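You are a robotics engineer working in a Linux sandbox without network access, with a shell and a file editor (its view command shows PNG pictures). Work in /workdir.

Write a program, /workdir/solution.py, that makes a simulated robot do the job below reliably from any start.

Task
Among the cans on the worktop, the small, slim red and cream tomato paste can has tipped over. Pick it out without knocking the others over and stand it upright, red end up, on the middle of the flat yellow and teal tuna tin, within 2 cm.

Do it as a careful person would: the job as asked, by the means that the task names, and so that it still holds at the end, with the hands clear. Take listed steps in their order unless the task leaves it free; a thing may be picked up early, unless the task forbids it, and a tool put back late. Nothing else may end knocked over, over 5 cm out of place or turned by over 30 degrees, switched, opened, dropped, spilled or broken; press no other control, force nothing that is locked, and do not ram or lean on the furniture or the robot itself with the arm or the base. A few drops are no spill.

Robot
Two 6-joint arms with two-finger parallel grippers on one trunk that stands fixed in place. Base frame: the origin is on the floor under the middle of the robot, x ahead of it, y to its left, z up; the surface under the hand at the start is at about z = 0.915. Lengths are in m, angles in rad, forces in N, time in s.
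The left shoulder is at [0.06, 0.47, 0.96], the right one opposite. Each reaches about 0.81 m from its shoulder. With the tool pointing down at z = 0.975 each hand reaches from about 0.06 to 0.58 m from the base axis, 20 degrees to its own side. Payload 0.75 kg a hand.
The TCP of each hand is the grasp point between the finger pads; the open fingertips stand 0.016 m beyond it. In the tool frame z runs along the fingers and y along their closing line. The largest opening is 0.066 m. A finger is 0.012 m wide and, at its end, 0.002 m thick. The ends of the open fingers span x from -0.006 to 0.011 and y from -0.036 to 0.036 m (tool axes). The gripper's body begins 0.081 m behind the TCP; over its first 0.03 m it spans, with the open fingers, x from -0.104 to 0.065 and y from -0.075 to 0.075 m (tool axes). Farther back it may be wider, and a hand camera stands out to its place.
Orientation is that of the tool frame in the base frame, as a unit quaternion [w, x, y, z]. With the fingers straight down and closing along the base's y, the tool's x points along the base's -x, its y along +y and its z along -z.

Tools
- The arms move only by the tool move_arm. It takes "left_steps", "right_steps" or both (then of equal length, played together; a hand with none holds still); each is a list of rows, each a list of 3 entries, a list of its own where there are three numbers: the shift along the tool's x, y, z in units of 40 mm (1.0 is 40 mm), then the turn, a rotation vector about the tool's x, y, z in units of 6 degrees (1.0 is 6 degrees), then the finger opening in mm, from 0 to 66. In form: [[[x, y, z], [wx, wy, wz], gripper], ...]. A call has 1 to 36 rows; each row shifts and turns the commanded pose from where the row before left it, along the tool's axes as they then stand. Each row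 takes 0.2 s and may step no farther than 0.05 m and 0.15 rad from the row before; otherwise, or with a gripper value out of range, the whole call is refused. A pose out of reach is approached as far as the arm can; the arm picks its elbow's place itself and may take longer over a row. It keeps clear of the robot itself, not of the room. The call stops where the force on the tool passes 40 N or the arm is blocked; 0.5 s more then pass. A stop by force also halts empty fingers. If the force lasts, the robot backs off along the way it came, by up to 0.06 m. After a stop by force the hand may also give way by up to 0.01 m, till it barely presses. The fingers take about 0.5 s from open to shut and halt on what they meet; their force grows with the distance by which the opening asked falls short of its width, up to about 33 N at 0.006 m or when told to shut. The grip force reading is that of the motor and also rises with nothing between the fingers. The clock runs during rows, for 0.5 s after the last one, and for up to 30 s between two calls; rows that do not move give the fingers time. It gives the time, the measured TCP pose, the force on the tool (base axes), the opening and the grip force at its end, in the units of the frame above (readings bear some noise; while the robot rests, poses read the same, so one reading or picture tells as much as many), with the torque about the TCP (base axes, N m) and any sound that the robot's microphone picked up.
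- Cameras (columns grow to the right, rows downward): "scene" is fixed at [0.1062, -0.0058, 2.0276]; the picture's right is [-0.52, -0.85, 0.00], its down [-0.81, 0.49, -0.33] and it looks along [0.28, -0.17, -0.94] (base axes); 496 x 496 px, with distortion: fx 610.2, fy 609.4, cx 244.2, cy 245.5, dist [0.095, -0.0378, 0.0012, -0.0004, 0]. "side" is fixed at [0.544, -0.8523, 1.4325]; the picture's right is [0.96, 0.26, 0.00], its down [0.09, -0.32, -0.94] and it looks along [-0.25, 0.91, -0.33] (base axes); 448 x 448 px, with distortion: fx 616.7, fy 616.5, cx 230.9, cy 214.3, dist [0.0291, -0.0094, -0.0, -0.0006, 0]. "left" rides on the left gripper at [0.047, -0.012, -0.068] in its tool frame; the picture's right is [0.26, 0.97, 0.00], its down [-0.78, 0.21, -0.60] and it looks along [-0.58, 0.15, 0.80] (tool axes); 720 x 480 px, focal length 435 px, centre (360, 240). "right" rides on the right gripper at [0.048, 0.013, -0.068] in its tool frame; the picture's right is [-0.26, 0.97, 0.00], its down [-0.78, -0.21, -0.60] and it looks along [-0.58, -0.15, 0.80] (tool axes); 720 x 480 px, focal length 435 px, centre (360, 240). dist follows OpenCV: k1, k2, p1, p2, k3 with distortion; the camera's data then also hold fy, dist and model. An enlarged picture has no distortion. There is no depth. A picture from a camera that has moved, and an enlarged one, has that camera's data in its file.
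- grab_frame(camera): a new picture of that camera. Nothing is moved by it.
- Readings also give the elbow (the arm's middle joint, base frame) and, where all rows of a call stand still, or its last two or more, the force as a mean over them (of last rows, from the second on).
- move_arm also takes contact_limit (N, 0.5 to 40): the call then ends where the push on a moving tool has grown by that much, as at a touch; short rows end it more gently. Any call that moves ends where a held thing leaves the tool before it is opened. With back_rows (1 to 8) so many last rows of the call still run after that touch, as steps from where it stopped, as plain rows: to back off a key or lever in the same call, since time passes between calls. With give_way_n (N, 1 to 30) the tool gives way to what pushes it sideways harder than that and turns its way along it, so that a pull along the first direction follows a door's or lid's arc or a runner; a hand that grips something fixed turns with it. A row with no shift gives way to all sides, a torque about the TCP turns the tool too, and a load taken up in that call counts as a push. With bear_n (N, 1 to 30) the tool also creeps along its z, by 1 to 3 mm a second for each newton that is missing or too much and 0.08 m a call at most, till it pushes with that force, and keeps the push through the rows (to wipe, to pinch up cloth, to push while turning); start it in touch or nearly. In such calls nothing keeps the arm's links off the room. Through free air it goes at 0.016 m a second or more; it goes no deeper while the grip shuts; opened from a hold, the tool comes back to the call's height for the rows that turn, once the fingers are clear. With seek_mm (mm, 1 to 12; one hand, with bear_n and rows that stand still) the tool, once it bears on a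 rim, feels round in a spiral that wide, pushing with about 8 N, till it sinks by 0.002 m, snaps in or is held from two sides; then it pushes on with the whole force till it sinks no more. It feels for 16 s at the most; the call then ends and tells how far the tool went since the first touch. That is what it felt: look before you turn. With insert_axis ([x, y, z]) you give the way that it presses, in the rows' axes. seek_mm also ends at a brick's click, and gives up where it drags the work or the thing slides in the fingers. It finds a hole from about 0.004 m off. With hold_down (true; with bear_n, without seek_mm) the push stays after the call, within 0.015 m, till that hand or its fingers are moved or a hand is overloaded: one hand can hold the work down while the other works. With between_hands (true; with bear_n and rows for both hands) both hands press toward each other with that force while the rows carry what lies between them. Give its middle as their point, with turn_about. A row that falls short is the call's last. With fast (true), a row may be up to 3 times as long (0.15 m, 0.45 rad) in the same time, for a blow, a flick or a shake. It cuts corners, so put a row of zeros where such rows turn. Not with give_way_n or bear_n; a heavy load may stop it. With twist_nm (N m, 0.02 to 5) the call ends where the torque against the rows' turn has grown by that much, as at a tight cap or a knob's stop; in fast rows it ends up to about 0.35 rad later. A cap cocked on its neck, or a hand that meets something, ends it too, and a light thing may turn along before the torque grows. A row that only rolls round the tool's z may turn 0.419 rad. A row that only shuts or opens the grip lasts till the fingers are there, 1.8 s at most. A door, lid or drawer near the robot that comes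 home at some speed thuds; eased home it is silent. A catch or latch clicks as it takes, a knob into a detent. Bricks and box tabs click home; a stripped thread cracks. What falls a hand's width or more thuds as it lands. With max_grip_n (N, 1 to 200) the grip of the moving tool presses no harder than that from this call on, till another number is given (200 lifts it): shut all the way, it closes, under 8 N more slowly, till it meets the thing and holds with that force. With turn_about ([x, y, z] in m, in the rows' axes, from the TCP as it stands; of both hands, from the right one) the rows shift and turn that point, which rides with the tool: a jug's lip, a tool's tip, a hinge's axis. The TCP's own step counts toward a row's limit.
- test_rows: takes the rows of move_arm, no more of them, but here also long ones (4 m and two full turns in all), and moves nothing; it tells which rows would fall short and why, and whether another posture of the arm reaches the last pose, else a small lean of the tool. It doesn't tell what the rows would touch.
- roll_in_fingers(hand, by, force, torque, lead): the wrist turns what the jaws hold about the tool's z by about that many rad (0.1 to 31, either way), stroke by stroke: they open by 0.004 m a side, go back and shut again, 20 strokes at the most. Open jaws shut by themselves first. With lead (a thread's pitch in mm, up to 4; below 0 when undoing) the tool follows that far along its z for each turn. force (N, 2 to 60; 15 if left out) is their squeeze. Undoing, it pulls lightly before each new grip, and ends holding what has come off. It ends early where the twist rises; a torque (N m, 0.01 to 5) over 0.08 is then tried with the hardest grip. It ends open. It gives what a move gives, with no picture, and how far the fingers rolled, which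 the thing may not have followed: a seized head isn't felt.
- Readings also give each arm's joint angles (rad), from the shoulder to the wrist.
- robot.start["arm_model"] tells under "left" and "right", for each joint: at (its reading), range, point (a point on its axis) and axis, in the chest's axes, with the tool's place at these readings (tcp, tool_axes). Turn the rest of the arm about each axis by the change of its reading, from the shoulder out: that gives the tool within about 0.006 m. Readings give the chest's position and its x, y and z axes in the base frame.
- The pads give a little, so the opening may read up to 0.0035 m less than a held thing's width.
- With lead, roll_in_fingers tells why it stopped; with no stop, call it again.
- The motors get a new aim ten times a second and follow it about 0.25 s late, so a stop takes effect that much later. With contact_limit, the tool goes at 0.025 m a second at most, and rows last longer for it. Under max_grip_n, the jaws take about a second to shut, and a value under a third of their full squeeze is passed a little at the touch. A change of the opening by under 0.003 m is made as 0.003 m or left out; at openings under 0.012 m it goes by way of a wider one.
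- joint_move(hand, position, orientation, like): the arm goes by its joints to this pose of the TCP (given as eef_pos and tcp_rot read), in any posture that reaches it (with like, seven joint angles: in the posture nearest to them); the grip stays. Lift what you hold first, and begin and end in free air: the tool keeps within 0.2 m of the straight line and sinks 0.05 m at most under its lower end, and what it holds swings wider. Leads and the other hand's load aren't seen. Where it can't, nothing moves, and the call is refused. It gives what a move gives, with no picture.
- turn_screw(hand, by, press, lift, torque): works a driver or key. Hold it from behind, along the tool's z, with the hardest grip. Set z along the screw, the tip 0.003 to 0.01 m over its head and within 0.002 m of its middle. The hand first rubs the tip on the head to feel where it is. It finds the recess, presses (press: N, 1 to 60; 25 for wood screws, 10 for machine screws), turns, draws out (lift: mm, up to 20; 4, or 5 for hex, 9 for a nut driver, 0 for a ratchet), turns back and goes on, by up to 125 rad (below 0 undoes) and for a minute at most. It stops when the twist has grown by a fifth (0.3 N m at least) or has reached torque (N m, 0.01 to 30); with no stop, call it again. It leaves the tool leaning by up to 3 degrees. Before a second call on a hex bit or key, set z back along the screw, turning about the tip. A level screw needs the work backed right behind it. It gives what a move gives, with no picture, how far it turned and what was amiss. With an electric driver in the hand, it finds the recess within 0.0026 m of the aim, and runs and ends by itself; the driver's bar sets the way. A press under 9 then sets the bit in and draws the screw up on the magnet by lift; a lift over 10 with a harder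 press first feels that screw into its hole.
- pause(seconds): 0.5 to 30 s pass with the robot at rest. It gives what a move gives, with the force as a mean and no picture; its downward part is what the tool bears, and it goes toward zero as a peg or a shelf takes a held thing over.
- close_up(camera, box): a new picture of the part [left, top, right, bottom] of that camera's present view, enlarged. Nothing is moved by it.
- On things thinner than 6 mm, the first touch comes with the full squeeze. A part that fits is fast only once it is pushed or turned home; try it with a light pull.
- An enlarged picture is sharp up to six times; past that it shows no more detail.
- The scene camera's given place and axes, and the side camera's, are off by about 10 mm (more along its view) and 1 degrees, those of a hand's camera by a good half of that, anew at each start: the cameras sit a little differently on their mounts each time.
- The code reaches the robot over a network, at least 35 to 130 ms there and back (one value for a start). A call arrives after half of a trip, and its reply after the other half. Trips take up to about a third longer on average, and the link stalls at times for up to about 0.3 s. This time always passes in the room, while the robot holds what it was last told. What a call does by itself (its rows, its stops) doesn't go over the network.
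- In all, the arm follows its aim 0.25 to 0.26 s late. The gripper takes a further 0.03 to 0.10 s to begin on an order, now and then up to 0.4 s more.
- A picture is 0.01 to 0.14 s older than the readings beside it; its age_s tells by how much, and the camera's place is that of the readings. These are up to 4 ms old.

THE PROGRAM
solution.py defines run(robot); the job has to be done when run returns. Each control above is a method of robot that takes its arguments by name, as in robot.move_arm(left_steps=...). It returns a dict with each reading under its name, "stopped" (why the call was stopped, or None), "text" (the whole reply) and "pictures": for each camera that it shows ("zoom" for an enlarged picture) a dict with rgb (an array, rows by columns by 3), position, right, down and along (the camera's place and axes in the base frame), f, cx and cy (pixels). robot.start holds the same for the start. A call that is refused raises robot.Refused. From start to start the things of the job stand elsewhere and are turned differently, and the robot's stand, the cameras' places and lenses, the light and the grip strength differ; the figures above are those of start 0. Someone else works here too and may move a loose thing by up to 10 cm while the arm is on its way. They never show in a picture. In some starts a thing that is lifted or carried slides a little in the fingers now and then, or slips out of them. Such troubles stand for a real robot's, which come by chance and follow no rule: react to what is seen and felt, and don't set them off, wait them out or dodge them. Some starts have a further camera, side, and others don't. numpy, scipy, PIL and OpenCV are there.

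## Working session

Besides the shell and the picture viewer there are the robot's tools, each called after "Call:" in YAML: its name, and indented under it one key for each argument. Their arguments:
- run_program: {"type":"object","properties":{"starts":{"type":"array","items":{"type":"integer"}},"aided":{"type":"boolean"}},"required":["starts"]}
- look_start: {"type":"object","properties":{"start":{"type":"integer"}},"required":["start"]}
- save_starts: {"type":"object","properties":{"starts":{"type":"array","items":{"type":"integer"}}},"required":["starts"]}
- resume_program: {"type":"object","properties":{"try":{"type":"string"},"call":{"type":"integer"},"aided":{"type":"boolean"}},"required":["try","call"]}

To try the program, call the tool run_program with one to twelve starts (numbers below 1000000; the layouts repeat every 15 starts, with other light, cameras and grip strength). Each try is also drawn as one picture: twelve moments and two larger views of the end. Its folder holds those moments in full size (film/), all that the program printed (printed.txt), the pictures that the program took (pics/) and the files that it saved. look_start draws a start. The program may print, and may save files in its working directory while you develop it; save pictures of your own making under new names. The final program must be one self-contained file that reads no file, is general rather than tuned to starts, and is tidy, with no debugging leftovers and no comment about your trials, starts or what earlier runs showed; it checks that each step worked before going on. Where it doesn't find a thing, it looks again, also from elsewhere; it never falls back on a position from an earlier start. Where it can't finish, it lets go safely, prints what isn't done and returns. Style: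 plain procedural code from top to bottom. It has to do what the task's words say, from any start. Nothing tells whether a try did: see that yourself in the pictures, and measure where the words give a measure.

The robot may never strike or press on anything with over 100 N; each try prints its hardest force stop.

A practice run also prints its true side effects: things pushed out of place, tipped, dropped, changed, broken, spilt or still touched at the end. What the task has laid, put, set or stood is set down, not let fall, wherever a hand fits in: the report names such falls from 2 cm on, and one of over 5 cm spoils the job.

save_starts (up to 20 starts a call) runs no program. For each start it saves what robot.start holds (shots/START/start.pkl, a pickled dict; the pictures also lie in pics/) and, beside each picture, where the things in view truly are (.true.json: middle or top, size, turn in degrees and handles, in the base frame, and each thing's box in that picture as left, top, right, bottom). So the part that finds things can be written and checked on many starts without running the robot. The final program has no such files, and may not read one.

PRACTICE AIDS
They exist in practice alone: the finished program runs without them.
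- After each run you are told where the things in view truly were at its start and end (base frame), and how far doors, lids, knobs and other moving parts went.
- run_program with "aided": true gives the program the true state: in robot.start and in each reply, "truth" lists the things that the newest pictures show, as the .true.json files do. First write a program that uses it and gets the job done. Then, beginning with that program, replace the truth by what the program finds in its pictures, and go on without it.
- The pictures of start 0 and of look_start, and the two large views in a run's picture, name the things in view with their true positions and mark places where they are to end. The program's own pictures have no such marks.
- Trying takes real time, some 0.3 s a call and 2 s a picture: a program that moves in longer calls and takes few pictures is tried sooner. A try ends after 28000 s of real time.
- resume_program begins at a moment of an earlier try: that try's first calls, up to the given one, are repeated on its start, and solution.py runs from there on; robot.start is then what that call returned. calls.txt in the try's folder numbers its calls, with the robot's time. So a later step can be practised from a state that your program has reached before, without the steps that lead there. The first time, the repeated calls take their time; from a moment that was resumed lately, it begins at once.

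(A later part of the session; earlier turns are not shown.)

```bash
mkdir -p /workdir/dev && cd /workdir && cat > dev/kin.py <<'EOF'
import numpy as np
from scipy.spatial.transform import Rotation as Rot
SH={'left':np.array([0.06,0.47,0.96]),'right':np.array([0.06,-0.47,0.96])}
SG={'left':-1.0,'right':1.0}
L1=np.hypot(0.06,0.3); A1=np.arctan2(0.06,0.3); L2=0.3; L3=0.1997
R0=np.array([[0,0,1.],[0,1,0],[-1,0,0]])
LO=np.array([-3.05433,-1.81514,0.03491,-3.05433,-1.8326,-3.05433]); HI=np.array([3.05433,1.22173,3.10669,3.05433,2.19911,3.05433])
def rx(a): c,s=np.cos(a),np.sin(a); return np.array([[1,0,0],[0,c,-s],[0,s,c]])
def ry(a): c,s=np.cos(a),np.sin(a); return np.array([[c,0,s],[0,1,0],[-s,0,c]])
def rz(a): c,s=np.cos(a),np.sin(a); return np.array([[c,-s,0],[s,c,0],[0,0,1]])
def six(q): return np.array([q[0],q[1],q[3],q[4],q[5],q[6]])
def seven(q): return [float(v) for v in (q[0],q[1],0,q[2],q[3],q[4],q[5])]
def fk(h,q):
    s=SG[h]; B=rz(s*q[0])
    e=SH[h]+B@ry(q[1])@np.array([0.06,0,0.3])
    F=B@ry(q[1]+q[2]-np.pi/2)
    w=e+F[:,0]*L2
    R=F@rx(s*q[3])@ry(q[4])@rx(s*q[5])@R0
    return w+R[:,2]*L3,R,e,w
def ik(h,p,R):
    s=SG[h]; w=p-R[:,2]*L3-SH[h]
    yaw=np.arctan2(w[1],w[0]); r=np.hypot(w[0],w[1]); d=np.hypot(r,w[2])
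    if d>L1+L2-1e-4 or d<0.1: return []
    up=np.arctan2(r,w[2])-np.arccos((L1**2+d*d-L2**2)/(2*L1*d))
    bend=np.pi-np.arccos((L1**2+L2**2-d*d)/(2*L1*L2))
    q2=up-A1; q4=bend+A1
    M=(rz(yaw)@ry(q2+q4-np.pi/2)).T@R@R0.T
    out=[]
    for k in (1,-1):
        b=k*np.arccos(np.clip(M[0,0],-1,1))
        a=np.arctan2(k*M[1,0],-k*M[2,0]); c=np.arctan2(k*M[0,1],k*M[0,2])
        q=np.array([s*yaw,q2,q4,s*a,b,s*c])
        if np.all(q>=LO) and np.all(q<=HI): out.append(q)
    return out
def q2R(q): return Rot.from_quat([q[1],q[2],q[3],q[0]]).as_matrix()
def R2q(R): x,y,z,w=Rot.from_matrix(R).as_quat(); return [float(w),float(x),float(y),float(z)]
def tool(heading,tilt,flip):
    """fingers point toward heading, tilt from straight down; flip: camera on the upper side"""
    R=rz(heading)@ry(-tilt)@np.diag([-1.,1,-1])
    return R@rz(np.pi) if flip else R
EOF
python3 -c "
import sys; sys.path.insert(0,'dev')
from kin import *
import pickle
np.set_printoptions(precision=3,suppress=True,linewidth=200)
for i in [0,5,9]:
  s=pickle.load(open(f'shots/{i}/start.pkl','rb'))
  print(s['chest position'])
  for h in ['left','right']:
    q=six(s[h+'_joint angles']); p,R,e,w=fk(h,q); print(p-s[h+'_eef_pos'],np.abs(R-q2R(s[h+'_tcp_rot'])).max(),ik(h,p,R)[0]-q)
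for c in [(0.43,0.006),(0.48,0.006),(0.48,0.106)]:
  for h in ['left','right']:
    for th in (30,45):
      for f in (0,1):
        print(c,h,th,f,ik(h,np.array([*c,0.942]),tool(0,np.radians(th),f)))
"

```

```text
[0.0001, -0.0002, 0.9601]
[ 0.  0. -0.] 0.0014073168388790032 [-0.  0. -0. -0.  0. -0.]
[ 0. -0. -0.] 0.003404939983958656 [ 0.  0. -0.  0.  0.  0.]
[-0.0001, 0.0001, 0.96]
[ 0. -0.  0.] 0.0014103878652999419 [-0.  0. -0. -0.  0. -0.]
[-0.    -0.     0.001] 0.0006442207816466281 [ 0.  0.  0.  0. -0.  0.]
[-0.0, -0.0, 0.9602]
[ 0.  0. -0.] 0.0016403947296134195 [-0.  0. -0.  0.  0.  0.]
[0. 0. 0.] 0.00341034447473917 [ 0.  0.  0.  0. -0.  0.]
(0.43, 0.006) left 30 0 [array([ 1.044,  0.7  ,  0.991, -0.48 ,  1.209,  1.161]), array([ 1.044,  0.7  ,  0.991,  2.661, -1.209, -1.981])]
(0.43, 0.006) left 30 1 [array([ 1.044,  0.7  ,  0.991, -0.48 ,  1.209, -1.981]), array([ 1.044,  0.7  ,  0.991,  2.661, -1.209,  1.161])]
(0.43, 0.006) left 45 0 [array([ 1.113,  0.645,  1.197, -0.815,  1.058,  1.442]), array([ 1.113,  0.645,  1.197,  2.326, -1.058, -1.699])]
(0.43, 0.006) left 45 1 [array([ 1.113,  0.645,  1.197, -0.815,  1.058, -1.699]), array([ 1.113,  0.645,  1.197,  2.326, -1.058,  1.442])]
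(0.43, 0.006) right 30 0 [array([ 1.055,  0.749,  0.901, -0.476,  1.251,  1.152]), array([ 1.055,  0.749,  0.901,  2.666, -1.251, -1.99 ])]
(0.43, 0.006) right 30 1 [array([ 1.055,  0.749,  0.901, -0.476,  1.251, -1.99 ]), array([ 1.055,  0.749,  0.901,  2.666, -1.251,  1.152])]
(0.43, 0.006) right 45 0 [array([ 1.123,  0.687,  1.122, -0.803,  1.088,  1.422]), array([ 1.123,  0.687,  1.122,  2.338, -1.088, -1.719])]
(0.43, 0.006) right 45 1 [array([ 1.123,  0.687,  1.122, -0.803,  1.088, -1.719]), array([ 1.123,  0.687,  1.122,  2.338, -1.088,  1.422])]
(0.48, 0.006) left 30 0 [array([ 0.967,  0.842,  0.729, -0.444,  1.283,  1.032]), array([ 0.967,  0.842,  0.729,  2.698, -1.283, -2.109])]
(0.48, 0.006) left 30 1 [array([ 0.967,  0.842,  0.729, -0.444,  1.283, -2.109]), array([ 0.967,  0.842,  0.729,  2.698, -1.283,  1.032])]
(0.48, 0.006) left 45 0 [array([ 1.03 ,  0.742,  1.022, -0.771,  1.055,  1.313]), array([ 1.03 ,  0.742,  1.022,  2.371, -1.055, -1.829])]
(0.48, 0.006) left 45 1 [array([ 1.03 ,  0.742,  1.022, -0.771,  1.055, -1.829]), array([ 1.03 ,  0.742,  1.022,  2.371, -1.055,  1.313])]
(0.48, 0.006) right 30 0 [array([ 0.979,  0.914,  0.592, -0.44 ,  1.346,  1.015]), array([ 0.979,  0.914,  0.592,  2.702, -1.346, -2.127])]
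(0.48, 0.006) right 30 1 [array([ 0.979,  0.914,  0.592, -0.44 ,  1.346, -2.127]), array([ 0.979,  0.914,  0.592,  2.702, -1.346,  1.015])]
(0.48, 0.006) right 45 0 [array([ 1.041,  0.789,  0.935, -0.758,  1.092,  1.29 ]), array([ 1.041,  0.789,  0.935,  2.384, -1.092, -1.851])]
(0.48, 0.006) right 45 1 [array([ 1.041,  0.789,  0.935, -0.758,  1.092, -1.851]), array([ 1.041,  0.789,  0.935,  2.384, -1.092,  1.29 ])]
(0.48, 0.106) left 30 0 [array([ 0.849,  0.497,  1.345, -0.466,  0.989,  1.048]), array([ 0.849,  0.497,  1.345,  2.675, -0.989, -2.094])]
(0.48, 0.106) left 30 1 [array([ 0.849,  0.497,  1.345, -0.466,  0.989, -2.094]), array([ 0.849,  0.497,  1.345,  2.675, -0.989,  1.048])]
(0.48, 0.106) left 45 0 [array([ 0.917,  0.448,  1.538, -0.87 ,  0.824,  1.424]), array([ 0.917,  0.448,  1.538,  2.271, -0.824, -1.718])]
(0.48, 0.106) left 45 1 [array([ 0.917,  0.448,  1.538, -0.87 ,  0.824, -1.718]), array([ 0.917,  0.448,  1.538,  2.271, -0.824,  1.424])]
(0.48, 0.106) right 30 0 []
(0.48, 0.106) right 30 1 []
(0.48, 0.106) right 45 0 []
(0.48, 0.106) right 45 1 []
```

```bash
cd /workdir && cat > dev/ex_head.py <<'EOF'
import pickle
np.set_printoptions(precision=4,suppress=True,linewidth=200)
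LOG=[]
def rec(tag,r):
    LOG.append((tag,r)); return r
def pose(r,h): return np.array(r[h+'_eef_pos']),q2R(r[h+'_tcp_rot'])
def show(tag,r,h,p=None,R=None):
    pp,RR=pose(r,h)
    s=f"{tag} t={r['time']} p={pp} F={r[h+'_contact_force']} w={r[h+'_grip_width']} g={r[h+'_finger_force']} stop={r['stopped']} pics={list(r['pictures'])}"
    if p is not None: s+=f" dp={(pp-p)*1000} dR={np.degrees(Rot.from_matrix(RR@R.T).as_rotvec())}"
    print(s)
def rows_to(p0,R0_,p1,R1,g,step=0.02,astep=0.1):
    rv=Rot.from_matrix(R0_.T@R1).as_rotvec()
    n=int(max(1,np.ceil(np.linalg.norm(p1-p0)/step),np.ceil(np.linalg.norm(rv)/astep)))
    rows=[];R=R0_
    for i in range(n):
        rows.append([(R.T@(p1-p0)/n/0.04).tolist(),(np.degrees(rv/n)/6).tolist(),g])
        R=R@Rot.from_rotvec(rv/n).as_matrix()
    return rows
EOF
cat > dev/ex1.py <<'EOF'
def run(robot):
    s=robot.start
    T={t['name']:t for t in s['truth']} if isinstance(s['truth'],list) else s['truth']
    print(type(s['truth']), str(s['truth'])[:300])
    can=np.array(T['tomato paste can']['centre'])
    pic=s['pictures']['scene']
    d=can+np.array([-0.03,-0.08,0])-pic['position']
    u=pic['cx']+pic['f']*d@pic['right']/(d@pic['along']); v=pic['cy']+pic['f']*d@pic['down']/(d@pic['along'])
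    w=pic['f']*0.22
    r=rec('zoom',robot.close_up(camera='scene',box=[int(u-w),int(v-w),int(u+w),int(v+w)]))
    print(r['text']); print({k:(v if k!='rgb' else v.shape) for k,v in r['pictures']['zoom'].items()})
    h='left'
    R=tool(0,np.radians(40),0); p=can-R[:,2]*0.10+np.array([0,0,0.10])
    r=rec('jm',robot.joint_move(hand=h,position=p.tolist(),orientation=R2q(R),like=seven(ik(h,p,R)[0]))); show('jm',r,h,p,R)
    print(r['text'])
    r=rec('A_high',robot.grab_frame(camera=h)); show('grab',r,h,p,R)
    for i in range(3):
        r=rec('still',robot.move_arm(left_steps=[[[0,0,0],[0,0,0],66]]*2)); show('still',r,h,p,R)
    print(r['text'])
    p1=can-R[:,2]*0.10
    r=rec('A_pre',robot.move_arm(left_steps=rows_to(p,R,p1,R,66))); show('A_pre',r,h,p1,R)
    r=rec('A_pre',robot.grab_frame(camera=h)); show('grab',r,h,p1,R)
    p2=can-R[:,2]*0.07
    r=rec('A_pre2',robot.move_arm(left_steps=rows_to(p1,R,p2,R,66))); show('A_pre2',r,h,p2,R)
    r=rec('A_pre2',robot.grab_frame(camera=h)); show('grab',r,h,p2,R)
    r=rec('up',robot.move_arm(left_steps=rows_to(p2,R,p,R,66))); show('up',r,h,p,R)
    R=tool(0,np.radians(30),1); p=can-R[:,2]*0.10+np.array([0,0,0.10])
    r=rec('jm',robot.joint_move(hand=h,position=p.tolist(),orientation=R2q(R),like=seven(ik(h,p,R)[0]))); show('jm',r,h,p,R)
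    r=rec('B_high',robot.grab_frame(camera=h)); show('grab',r,h,p,R)
    p1=can-R[:,2]*0.10
    r=rec('B_pre',robot.move_arm(left_steps=rows_to(p,R,p1,R,66))); show('B_pre',r,h,p1,R)
    r=rec('B_pre',robot.grab_frame(camera=h)); show('grab',r,h,p1,R)
    p2=can-R[:,2]*0.06
    r=rec('B_pre2',robot.move_arm(left_steps=rows_to(p1,R,p2,R,66))); show('B_pre2',r,h,p2,R)
    r=rec('B_pre2',robot.grab_frame(camera=h)); show('grab',r,h,p2,R)
    r=rec('side',robot.grab_frame(camera='side'))
    pickle.dump(LOG,open('log.pkl','wb'))
EOF
cat dev/kin.py dev/ex_head.py dev/ex1.py > solution.py
```

```text
(no output)
```

Call:
run_program:
  starts: [1]
  aided: true

```text
start 1: the program crashed; ended at 2 s after 3 calls; force stops 0; side effects: none; picture: runs/002_start1/film.png
truly, at the start (base frame, m): tomato paste can middle [0.43, 0.106, 0.942], turned -90.0 degrees; tuna can middle [0.341, -0.18, 0.935], turned -73.0 degrees; buckle middle [0.375, 0.555, 0.92], turned -60.0 degrees; cherry fizz can middle [0.38, 0.25, 0.976], turned -90.0 degrees; steel key middle [0.378, 0.632, 0.916], turned to -0.0 degrees (shut -70.0, open 70.0); brass key middle [0.342, 0.654, 0.916], turned to -0.0 degrees (shut -70.0, open 70.0); phone middle [0.5, 0.42, 0.92], turned -12.0 degrees; house keys middle [0.37, 0.66, 0.916], turned -100.0 degrees; mild coffee pod middle [0.538, -0.464, 0.939], turned -102.0 degrees; decaf coffee pod middle [0.536, -0.52, 0.939], turned -96.0 degrees; dark coffee pod middle [0.539, -0.408, 0.939], turned -73.0 degrees; coffee pod tray middle [0.54, -0.47, 0.926], turned -90.0 degrees; gum pack flap middle [0.361, 0.747, 0.939], turned to -0.0 degrees (shut 0.0, open 150.0); blue mug middle [0.539, -0.663, 0.961], turned 110.0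 degrees; iced tea can middle [0.54, 0.24, 0.976], turned -90.0 degrees; white mug middle [0.551, -0.286, 0.961], turned -120.0 degrees
truly, at the end (base frame, m): tomato paste can middle [0.43, 0.106, 0.942], turned -90.0 degrees; tuna can middle [0.341, -0.18, 0.935], turned -73.0 degrees; cherry fizz can middle [0.38, 0.25, 0.976], turned -90.0 degrees; coconut milk can middle [0.52, 0.11, 0.97], turned -90.0 degrees; iced tea can middle [0.54, 0.24, 0.976], turned -90.0 degrees; lime seltzer can middle [0.55, -0.01, 0.976], turned -90.0 degrees; ginger soda can middle [0.51, -0.14, 0.976], turned -90.0 degrees; mild coffee pod middle [0.538, -0.464, 0.939], turned -102.0 degrees; decaf coffee pod middle [0.536, -0.52, 0.939], turned -96.0 degrees; dark coffee pod middle [0.539, -0.408, 0.939], turned -73.0 degrees; coffee pod tray middle [0.54, -0.47, 0.926], turned -90.0 degrees; blue mug middle [0.539, -0.663, 0.961], turned 110.0 degrees; white mug middle [0.551, -0.286, 0.961], turned -120.0 degrees; phone middle [0.5, 0.42, 0.92], turned -12.0 degrees; coffee maker lid middle [0.679, -0.39, 1.141], turned to -0.0 degrees (shut 0.0, open 85.0); teaspoon middle [0.639, -0.147, 0.918], turned -65.0 degrees
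truly, parts that move: steel key turns from -70 (shut) to 70 (open) degrees: -0 at the start, -0 to -0 on the way, -0 at the end; brass key turns from -70 (shut) to 70 (open) degrees: -0 at the start, -0 to -0 on the way, -0 at the end; gum pack flap turns from 0 (shut) to 150 (open) degrees: -0 at the start, -0 to -0 on the way, -0 at the end; coffee maker lid turns from 0 (shut) to 85 (open) degrees: -0 at the start, -0 to -0 on the way, -0 at the end
<class 'list'> [{'name': 'tomato paste can', 'centre': [0.43, 0.106, 0.942], 'size': [0.054, 0.054, 0.085], 'yaw': -90.0, 'tilt': 90, 'foot_top_z': [0.911, 0.973]}, {'name': 'tuna can', 'centre': [0.341, -0.18, 0.935], 'size': [0.086, 0.086, 0.04], 'yaw': -73.0, 'tilt': 0, 'foot_top_z': [0.915, 0.955]}, {'name': '
1.71 times; it has an f, cx and cy of its own
{'position': array([0.1345, 0.0861, 2.0455]), 'right': array([-0.517, -0.856,  0.   ]), 'down': array([-0.831 ,  0.5019, -0.2401]), 'along': array([ 0.2055, -0.1241, -0.9707]), 'f': 1130.0, 'cx': 333.1, 'cy': 235.4, 'age_s': 0.102, 'rgb': (496, 496, 3)}
jm t=2.1 p=[0.3651 0.1091 1.1109] F=[-6.6, 13.7, -6.5] w=0.066 g=0.0 stop=None pics=[] dp=[-0.6212  3.1    -7.7044] dR=[1.0764 0.9928 0.3918]
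time: 2.1
left_eef_pos: [0.3651, 0.1091, 1.1109]
left_tcp_rot: [0.334, 0.0, 0.943, 0.01]
left_contact_force: [-6.6, 13.7, -6.5]
left_ft_torque: [0.32, 0.28, 0.25]
left_grip_width: 0.066
left_finger_force: 0.0
left_joint angles: [1.114, 0.162, 0.0, 1.342, -0.625, 1.36, 1.159]
left_elbow: [0.1069, 0.3738, 1.246]
right_eef_pos: [0.3003, -0.4701, 1.1579]
right_tcp_rot: [-0.005, -0.001, 1.0, 0.001]
right_contact_force: [1.2, 1.1, 1.5]
right_ft_torque: [-0.09, -0.03, -0.05]
right_grip_width: 0.066
right_finger_force: 0.1
right_joint angles: [0.0, -0.335, 0.0, 1.585, 0.002, 1.902, -0.003]
right_elbow: [0.0171, -0.47, 1.263]
chest position: [0.0002, 0.0, 0.9597]
chest axes: [[1.0, 0.0, 0.0], [0.0, 1.0, 0.0], [0.0, 0.0, 1.0]]
Traceback (most recent call last):
  File "solution.py", line 75, in run
    r=rec('A_high',robot.grab_frame(camera=h)); show('grab',r,h,p,R)
                                                ~~~~^^^^^^^^^^^^^^^^
  File "solution.py", line 48, in show
    pp,RR=pose(r,h)
          ~~~~^^^^^
  File "solution.py", line 46, in pose
    def pose(r,h): return np.array(r[h+'_eef_pos']),q2R(r[h+'_tcp_rot'])
                                   ~^^^^^^^^^^^^^^
KeyError: 'left_eef_pos'
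```

```bash
cd /workdir && sed -i "s/; show('grab',r,h,[a-z0-9]*,R)//; s/^    print(r\['text'\])$//" dev/ex1.py && cat dev/kin.py dev/ex_head.py dev/ex1.py > solution.py; ls runs/002_start1 runs/002_start1/*
```

```text
runs/002_start1/calls.txt
runs/002_start1/film.png
runs/002_start1/printed.txt
runs/002_start1/solution.py

runs/002_start1:
calls.txt
film
film.png
pics
printed.txt
solution.py

runs/002_start1/film:
00_0s.png
01_0s.png
02_0s.png
03_0s.png
04_0s.png
05_0s.png
06_2s.png
07_2s.png
08_2s.png
09_2s.png
10_2s.png
11_2s.png

runs/002_start1/pics:
000_left.json
000_left.png
000_right.json
000_right.png
000_scene.json
000_scene.png
000_side.json
000_side.png
001_zoom.json
001_zoom.png
003_left.json
003_left.png
```

Call:
run_program:
  starts: [1]
  aided: true

```text
start 1: the program ran to its end; ended at 16 s after 18 calls; force stops 0; side effects: none; picture: runs/003_start1/film.png
truly, at the start (base frame, m): tomato paste can middle [0.43, 0.106, 0.942], turned -90.0 degrees; tuna can middle [0.341, -0.18, 0.935], turned -73.0 degrees; buckle middle [0.375, 0.555, 0.92], turned -60.0 degrees; cherry fizz can middle [0.38, 0.25, 0.976], turned -90.0 degrees; steel key middle [0.378, 0.632, 0.916], turned to -0.0 degrees (shut -70.0, open 70.0); brass key middle [0.342, 0.654, 0.916], turned to -0.0 degrees (shut -70.0, open 70.0); phone middle [0.5, 0.42, 0.92], turned -12.0 degrees; house keys middle [0.37, 0.66, 0.916], turned -100.0 degrees; mild coffee pod middle [0.538, -0.464, 0.939], turned -102.0 degrees; decaf coffee pod middle [0.536, -0.52, 0.939], turned -96.0 degrees; dark coffee pod middle [0.539, -0.408, 0.939], turned -73.0 degrees; coffee pod tray middle [0.54, -0.47, 0.926], turned -90.0 degrees; gum pack flap middle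 [0.361, 0.747, 0.939], turned to -0.0 degrees (shut 0.0, open 150.0); blue mug middle [0.539, -0.663, 0.961], turned 110.0 degrees; iced tea can middle [0.54, 0.24, 0.976], turned -90.0 degrees; white mug middle [0.551, -0.286, 0.961], turned -120.0 degrees
truly, at the end (base frame, m): tomato paste can middle [0.43, 0.106, 0.942], turned -90.0 degrees; tuna can middle [0.341, -0.18, 0.935], turned -73.0 degrees; coconut milk can middle [0.52, 0.11, 0.97], turned -90.0 degrees; cherry fizz can middle [0.38, 0.25, 0.976], turned -90.0 degrees; lime seltzer can middle [0.55, -0.01, 0.976], turned -90.0 degrees; iced tea can middle [0.54, 0.24, 0.976], turned -90.0 degrees; ginger soda can middle [0.51, -0.14, 0.976], turned -90.0 degrees; mild coffee pod middle [0.538, -0.464, 0.939], turned -102.0 degrees; decaf coffee pod middle [0.536, -0.52, 0.939], turned -96.0 degrees; dark coffee pod middle [0.539, -0.408, 0.939], turned -73.0 degrees; phone middle [0.5, 0.42, 0.92], turned -12.0 degrees; coffee pod tray middle [0.54, -0.47, 0.926], turned -90.0 degrees; blue mug middle [0.539, -0.663, 0.961], turned 110.0 degrees; teaspoon middle [0.639, -0.147, 0.918], turned -65.0 degrees; white mug middle [0.551, -0.286, 0.961], turned -120.0 degrees; coffee maker lid middle [0.679, -0.39, 1.141], turned to -0.0 degrees (shut 0.0, open 85.0)
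truly, parts that move: steel key turns from -70 (shut) to 70 (open) degrees: -0 at the start, -0 to -0 on the way, -0 at the end; brass key turns from -70 (shut) to 70 (open) degrees: -0 at the start, -0 to -0 on the way, -0 at the end; gum pack flap turns from 0 (shut) to 150 (open) degrees: -0 at the start, -0 to -0 on the way, -0 at the end; coffee maker lid turns from 0 (shut) to 85 (open) degrees: -0 at the start, -0 to -0 on the way, -0 at the end
<class 'list'> [{'name': 'tomato paste can', 'centre': [0.43, 0.106, 0.942], 'size': [0.054, 0.054, 0.085], 'yaw': -90.0, 'tilt': 90, 'foot_top_z': [0.911, 0.973]}, {'name': 'tuna can', 'centre': [0.341, -0.18, 0.935], 'size': [0.086, 0.086, 0.04], 'yaw': -73.0, 'tilt': 0, 'foot_top_z': [0.915, 0.955]}, {'name': '
1.71 times; it has an f, cx and cy of its own
{'position': array([0.1345, 0.0861, 2.0455]), 'right': array([-0.517, -0.856,  0.   ]), 'down': array([-0.831 ,  0.5019, -0.2401]), 'along': array([ 0.2055, -0.1241, -0.9707]), 'f': 1130.0, 'cx': 333.1, 'cy': 235.4, 'age_s': 0.102, 'rgb': (496, 496, 3)}
jm t=2.1 p=[0.3651 0.1091 1.1109] F=[-6.6, 13.7, -6.5] w=0.066 g=0.0 stop=None pics=[] dp=[-0.6212  3.1    -7.7044] dR=[1.0764 0.9928 0.3918]
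still t=3.1 p=[0.3655 0.1085 1.1114] F=[-5.9, 13.6, -5.2] w=0.066 g=0.0 stop=None pics=[] dp=[-0.2212  2.5    -7.2044] dR=[0.9693 0.8465 0.3528]
still t=4.0 p=[0.3655 0.1083 1.1116] F=[-5.3, 12.3, -4.6] w=0.066 g=0.0 stop=None pics=[] dp=[-0.2212  2.3    -7.0044] dR=[0.9693 0.8465 0.3528]
still t=5.0 p=[0.3655 0.1081 1.1118] F=[-4.5, 11.3, -4.8] w=0.066 g=0.0 stop=None pics=[] dp=[-0.2212  2.1    -6.8044] dR=[0.9008 0.8465 0.2059]
A_pre t=6.7 p=[0.3659 0.1074 1.0167] F=[1.3, -2.0, 6.2] w=0.066 g=0.1 stop=None pics=[] dp=[ 0.1788  1.4    -1.9044] dR=[0.2055 0.4842 0.4407]
A_pre2 t=7.7 p=[0.383  0.1057 0.9935] F=[-0.1, -3.7, 6.5] w=0.066 g=0.0 stop=None pics=[] dp=[-2.0049 -0.3    -2.1231] dR=[0.3623 0.4842 0.0099]
up t=9.7 p=[0.3682 0.1037 1.0958] F=[0.9, 0.6, -9.3] w=0.066 g=0.0 stop=None pics=[] dp=[  2.4788  -2.3    -22.8044] dR=[2.28   1.3549 0.0985]
jm t=12.9 p=[0.379  0.1049 1.1219] F=[-9.9, 15.9, -11.3] w=0.066 g=0.1 stop=None pics=[] dp=[-1.     -1.1    -6.7025] dR=[0.6936 0.3438 0.0672]
B_pre t=14.7 p=[0.3796 0.1048 1.0191] F=[6.1, -10.6, 3.6] w=0.066 g=0.1 stop=None pics=[] dp=[-0.4    -1.2    -9.5025] dR=[1.2768 0.9269 0.1049]
B_pre2 t=15.7 p=[0.3978 0.1055 0.9932] F=[1.0, -3.3, 7.4] w=0.066 g=0.0 stop=None pics=[] dp=[-2.2    -0.5    -0.7615] dR=[0.4723 0.3438 0.0079]
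```

```bash
cd /workdir && ls runs/003_start1 runs/003_start1/pics; cat runs/003_start1/calls.txt | cut -c1-150; cat > dev/mont.py <<'EOF'
import sys,cv2,numpy as np
def mont(ims,cols,w,out,labels=None):
    t=[]
    for i,im in enumerate(ims):
        im=cv2.resize(im,(w,int(im.shape[0]*w/im.shape[1])),interpolation=cv2.INTER_AREA if im.shape[1]>w else cv2.INTER_CUBIC)
        if labels: cv2.putText(im,str(labels[i]),(4,16),0,0.5,(0,255,255),1,cv2.LINE_AA)
        t.append(im)
    H=max(i.shape[0] for i in t)
    t=[np.pad(i,((0,H-i.shape[0]),(0,0),(0,0))) for i in t]
    while len(t)%cols: t.append(t[0]*0)
    cv2.imwrite(out,np.vstack([np.hstack(t[i:i+cols]) for i in range(0,len(t),cols)]))
if __name__=='__main__':
    fs=sys.argv[3:]
    mont([cv2.imread(f) for f in fs],int(sys.argv[1]),int(sys.argv[2]),'/workdir/pics/m.png',[f.split('/')[-3][:14]+' '+f.split('/')[-1][:-4] for f in fs])
EOF
python3 dev/mont.py 2 720 $(ls runs/003_start1/pics/*left.png | tail -n +2)
```

```text
runs/003_start1:
calls.txt
film
film.png
log.pkl
pics
printed.txt
solution.py

runs/003_start1/pics:
000_left.json
000_left.png
000_right.json
000_right.png
000_scene.json
000_scene.png
000_side.json
000_side.png
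001_zoom.json
001_zoom.png
003_left.json
003_left.png
009_left.json
009_left.png
011_left.json
011_left.png
015_left.json
015_left.png
017_left.json
017_left.png
019_left.json
019_left.png
020_side.json
020_side.png
1 0.1 s close_up
2 2.1 s joint_move
3 2.1 s grab_frame
4 3.1 s move_arm
5 4.0 s move_arm
6 5.0 s move_arm
7 6.7 s move_arm
8 6.8 s grab_frame
9 7.7 s move_arm
10 7.8 s grab_frame
11 9.7 s move_arm
12 12.9 s joint_move
13 13.0 s grab_frame
14 14.7 s move_arm
15 14.8 s grab_frame
16 15.7 s move_arm
17 15.8 s grab_frame
18 15.8 s grab_frame
```

View /workdir/pics/m.png

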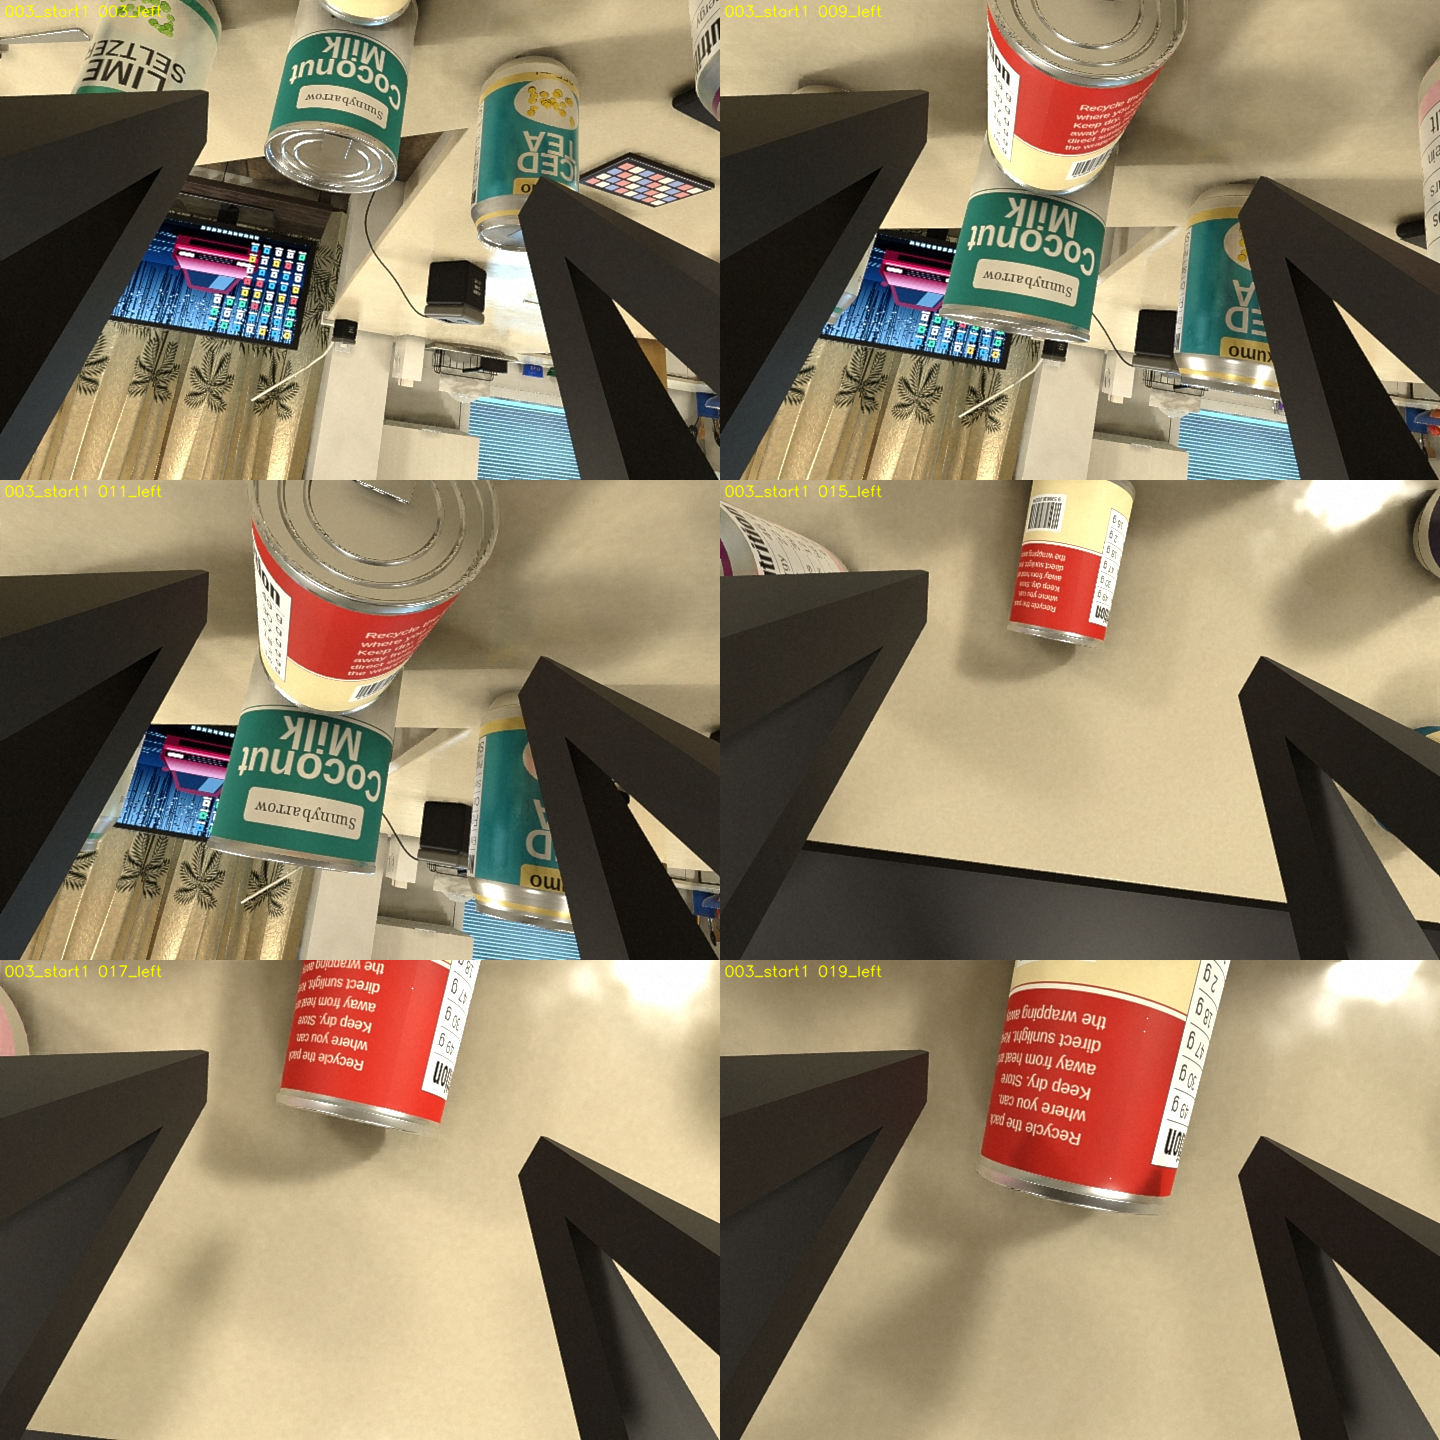

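```bash
cd /workdir && cat > dev/an1.py <<'EOF'
import sys; sys.path.insert(0,'/workdir/dev')
from kin import *
import pickle
np.set_printoptions(precision=4,suppress=True,linewidth=200)
L=pickle.load(open(sys.argv[1],'rb'))
for tag,r in L:
    if r['pictures']:
        c=list(r['pictures'])[0]
        print(tag,c,[k for k in r if k not in('pictures',)])
        for t in r.get('truth',[]):
            if 'can' in t['name']: print('    ',t)
EOF
python3 dev/an1.py runs/003_start1/log.pkl | cut -c1-230 | head -30
```

```text
zoom zoom ['stopped', 'text', '1.71 times; it has an f, cx and cy of its own', 'truth']
     {'name': 'tomato paste can', 'centre': [0.43, 0.106, 0.942], 'size': [0.054, 0.054, 0.085], 'yaw': -90.0, 'tilt': 90, 'foot_top_z': [0.911, 0.973]}
     {'name': 'tuna can', 'centre': [0.341, -0.18, 0.935], 'size': [0.086, 0.086, 0.04], 'yaw': -73.0, 'tilt': 0, 'foot_top_z': [0.915, 0.955]}
     {'name': 'cherry fizz can', 'centre': [0.38, 0.25, 0.976], 'size': [0.066, 0.066, 0.122], 'yaw': -90.0, 'tilt': 0, 'foot_top_z': [0.915, 1.037]}
     {'name': 'iced tea can', 'centre': [0.54, 0.24, 0.976], 'size': [0.066, 0.066, 0.122], 'yaw': -90.0, 'tilt': 0, 'foot_top_z': [0.915, 1.037]}
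A_high left ['stopped', 'text', 'taken', 'truth']
     {'name': 'tomato paste can', 'centre': [0.43, 0.106, 0.942], 'size': [0.054, 0.054, 0.085], 'yaw': -90.0, 'tilt': 90, 'foot_top_z': [0.911, 0.973]}
     {'name': 'tuna can', 'centre': [0.341, -0.18, 0.935], 'size': [0.086, 0.086, 0.04], 'yaw': -73.0, 'tilt': 0, 'foot_top_z': [0.915, 0.955]}
     {'name': 'cherry fizz can', 'centre': [0.38, 0.25, 0.976], 'size': [0.066, 0.066, 0.122], 'yaw': -90.0, 'tilt': 0, 'foot_top_z': [0.915, 1.037]}
     {'name': 'coconut milk can', 'centre': [0.52, 0.11, 0.97], 'size': [0.074, 0.074, 0.11], 'yaw': -90.0, 'tilt': 0, 'foot_top_z': [0.915, 1.025]}
     {'name': 'iced tea can', 'centre': [0.54, 0.24, 0.976], 'size': [0.066, 0.066, 0.122], 'yaw': -90.0, 'tilt': 0, 'foot_top_z': [0.915, 1.037]}
     {'name': 'lime seltzer can', 'centre': [0.55, -0.01, 0.976], 'size': [0.066, 0.066, 0.122], 'yaw': -90.0, 'tilt': 0, 'foot_top_z': [0.915, 1.037]}
     {'name': 'ginger soda can', 'centre': [0.51, -0.14, 0.976], 'size': [0.066, 0.066, 0.122], 'yaw': -90.0, 'tilt': 0, 'foot_top_z': [0.915, 1.037]}
A_pre left ['stopped', 'text', 'taken', 'truth']
     {'name': 'tomato paste can', 'centre': [0.43, 0.106, 0.942], 'size': [0.054, 0.054, 0.085], 'yaw': -90.0, 'tilt': 90, 'foot_top_z': [0.911, 0.973]}
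     {'name': 'tuna can', 'centre': [0.341, -0.18, 0.935], 'size': [0.086, 0.086, 0.04], 'yaw': -73.0, 'tilt': 0, 'foot_top_z': [0.915, 0.955]}
     {'name': 'cherry fizz can', 'centre': [0.38, 0.25, 0.976], 'size': [0.066, 0.066, 0.122], 'yaw': -90.0, 'tilt': 0, 'foot_top_z': [0.915, 1.037]}
     {'name': 'coconut milk can', 'centre': [0.52, 0.11, 0.97], 'size': [0.074, 0.074, 0.11], 'yaw': -90.0, 'tilt': 0, 'foot_top_z': [0.915, 1.025]}
     {'name': 'iced tea can', 'centre': [0.54, 0.24, 0.976], 'size': [0.066, 0.066, 0.122], 'yaw': -90.0, 'tilt': 0, 'foot_top_z': [0.915, 1.037]}
     {'name': 'lime seltzer can', 'centre': [0.55, -0.01, 0.976], 'size': [0.066, 0.066, 0.122], 'yaw': -90.0, 'tilt': 0, 'foot_top_z': [0.915, 1.037]}
     {'name': 'ginger soda can', 'centre': [0.51, -0.14, 0.976], 'size': [0.066, 0.066, 0.122], 'yaw': -90.0, 'tilt': 0, 'foot_top_z': [0.915, 1.037]}
A_pre2 left ['stopped', 'text', 'taken', 'truth']
     {'name': 'tomato paste can', 'centre': [0.43, 0.106, 0.942], 'size': [0.054, 0.054, 0.085], 'yaw': -90.0, 'tilt': 90, 'foot_top_z': [0.911, 0.973]}
     {'name': 'tuna can', 'centre': [0.341, -0.18, 0.935], 'size': [0.086, 0.086, 0.04], 'yaw': -73.0, 'tilt': 0, 'foot_top_z': [0.915, 0.955]}
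     {'name': 'coconut milk can', 'centre': [0.52, 0.11, 0.97], 'size': [0.074, 0.074, 0.11], 'yaw': -90.0, 'tilt': 0, 'foot_top_z': [0.915, 1.025]}
     {'name': 'cherry fizz can', 'centre': [0.38, 0.25, 0.976], 'size': [0.066, 0.066, 0.122], 'yaw': -90.0, 'tilt': 0, 'foot_top_z': [0.915, 1.037]}
     {'name': 'iced tea can', 'centre': [0.54, 0.24, 0.976], 'size': [0.066, 0.066, 0.122], 'yaw': -90.0, 'tilt': 0, 'foot_top_z': [0.915, 1.037]}
     {'name': 'lime seltzer can', 'centre': [0.55, -0.01, 0.976], 'size': [0.066, 0.066, 0.122], 'yaw': -90.0, 'tilt': 0, 'foot_top_z': [0.915, 1.037]}
     {'name': 'ginger soda can', 'centre': [0.51, -0.14, 0.976], 'size': [0.066, 0.066, 0.122], 'yaw': -90.0, 'tilt': 0, 'foot_top_z': [0.915, 1.037]}
B_high left ['stopped', 'text', 'taken', 'truth']
```

View /workdir/runs/003_start1/film.png

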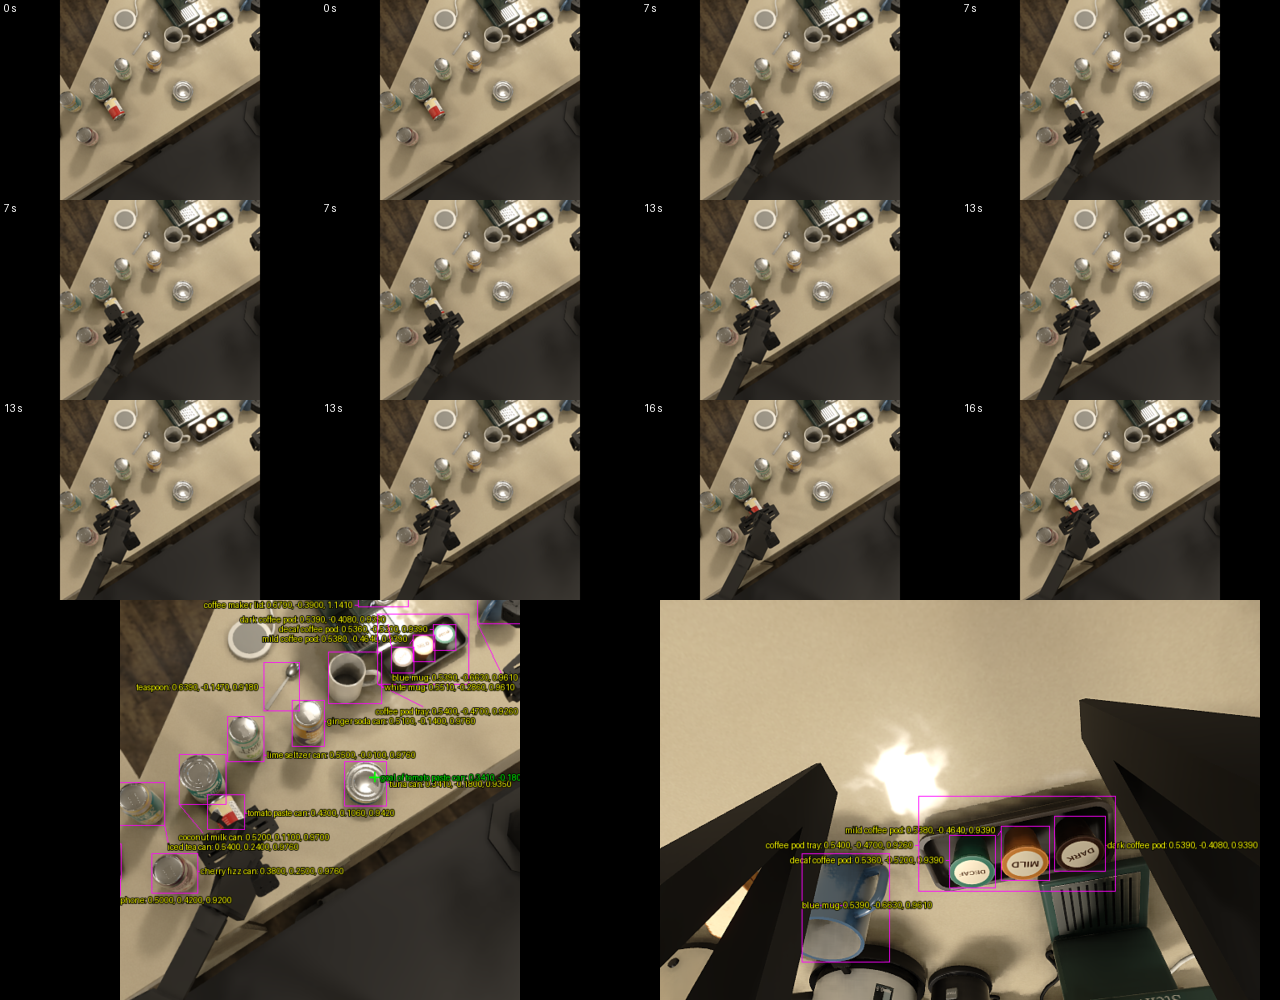

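```bash
cd /workdir && cat > dev/ov.py <<'EOF'
import sys; sys.path.insert(0,'/workdir/dev')
from kin import *
from mont import mont
import pickle,cv2
np.set_printoptions(precision=4,suppress=True,linewidth=200)
def proj(pic,P):
    d=np.asarray(P)-pic['position']; z=d@pic['along']
    x=d@pic['right']/z; y=d@pic['down']/z
    if 'dist' in pic:
        k1,k2,p1,p2,k3=pic['dist']; r2=x*x+y*y; f=1+k1*r2+k2*r2*r2
        x,y=x*f+2*p1*x*y+p2*(r2+2*x*x),y*f+p1*(r2+2*y*y)+2*p2*x*y
    return np.stack([pic['cx']+pic['f']*x,pic['cy']+pic.get('fy',pic['f'])*y],-1),z
def circ(c,a,r,n=60):
    u=np.cross(a,[0.3,0.5,0.8]);u/=np.linalg.norm(u);v=np.cross(a,u);t=np.linspace(0,2*np.pi,n)
    return c+r*(np.outer(np.cos(t),u)+np.outer(np.sin(t),v))
def drawcyl(im,pic,c,a,r,h,col):
    for s in (-1,1):
        uv,z=proj(pic,circ(np.array(c)+s*h/2*np.array(a),np.array(a),r))
        if z.min()>0.005: cv2.polylines(im,[np.round(np.clip(uv-0.5,-5000,5000)*16).astype(np.int32)],False,col,1,cv2.LINE_AA,4)
if __name__=='__main__':
    L=pickle.load(open(sys.argv[1],'rb')); ims=[]
    for tag,r in L:
        for c,pic in r['pictures'].items():
            if c=='side' or tag in('A_pre2','B_pre'): continue
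            im=pic['rgb'][:,:,::-1].copy()
            for t in r['truth']:
                if 'can' in t['name']:
                    drawcyl(im,pic,t['centre'],[0,0,1.] if t['tilt']<45 else [-1.,0,0],t['size'][0]/2,t['size'][2],(255,0,255))
            ims.append(im)
    mont(ims,3,600,'/workdir/pics/m.png')
EOF
python3 dev/ov.py runs/003_start1/log.pkl; python3 -c "
import pickle,numpy as np,cv2,sys
sys.path.insert(0,'dev')
from kin import *
from mont import mont
np.set_printoptions(precision=4,suppress=True,linewidth=200)
ims=[]
for h in ['left','right']:
  a=[]
  for i in range(20):
    s=pickle.load(open(f'shots/{i}/start.pkl','rb')); p=s['pictures'][h]
    R=q2R(s[h+'_tcp_rot'])
    if i<4: print(h,R.T@(p['position']-s[h+'_eef_pos']),R.T@p['right'],R.T@p['along'],p['f'],p['cx'],p['cy'],'dist' in p)
    a.append((cv2.GaussianBlur(p['rgb'].max(2),(0,0),1)<80).astype(float))
  ims.append(cv2.cvtColor((np.mean(a,0)*255).astype(np.uint8),cv2.COLOR_GRAY2BGR))
mont(ims,2,600,'pics/m2.png')
"
```

```text
left [ 0.048  -0.0125 -0.0686] [0.2543 0.9671 0.0014] [-0.5779  0.1507  0.802 ] 435.4 360.0 240.0 False
left [ 0.0476 -0.0122 -0.0684] [ 0.253   0.9675 -0.0003] [-0.5774  0.1513  0.8023] 435.4 360.0 240.0 False
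left [ 0.0475 -0.0123 -0.0684] [0.2577 0.9662 0.0024] [-0.5774  0.152   0.8021] 435.4 360.0 240.0 False
left [ 0.0479 -0.013  -0.0686] [0.2557 0.9667 0.0013] [-0.5765  0.1515  0.8028] 435.4 360.0 240.0 False
right [ 0.0475  0.0137 -0.0682] [-0.2576  0.9663  0.0012] [-0.5762 -0.1547  0.8024] 435.4 360.0 240.0 False
right [ 0.0474  0.013  -0.0682] [-0.2587  0.966  -0.0004] [-0.5765 -0.1541  0.8024] 435.4 360.0 240.0 False
right [ 0.0474  0.0114 -0.0679] [-0.2539  0.9672  0.0016] [-0.5769 -0.1528  0.8023] 435.4 360.0 240.0 False
right [ 0.0483  0.0132 -0.068 ] [-0.2564  0.9666  0.0005] [-0.5762 -0.1533  0.8028] 435.4 360.0 240.0 False
```

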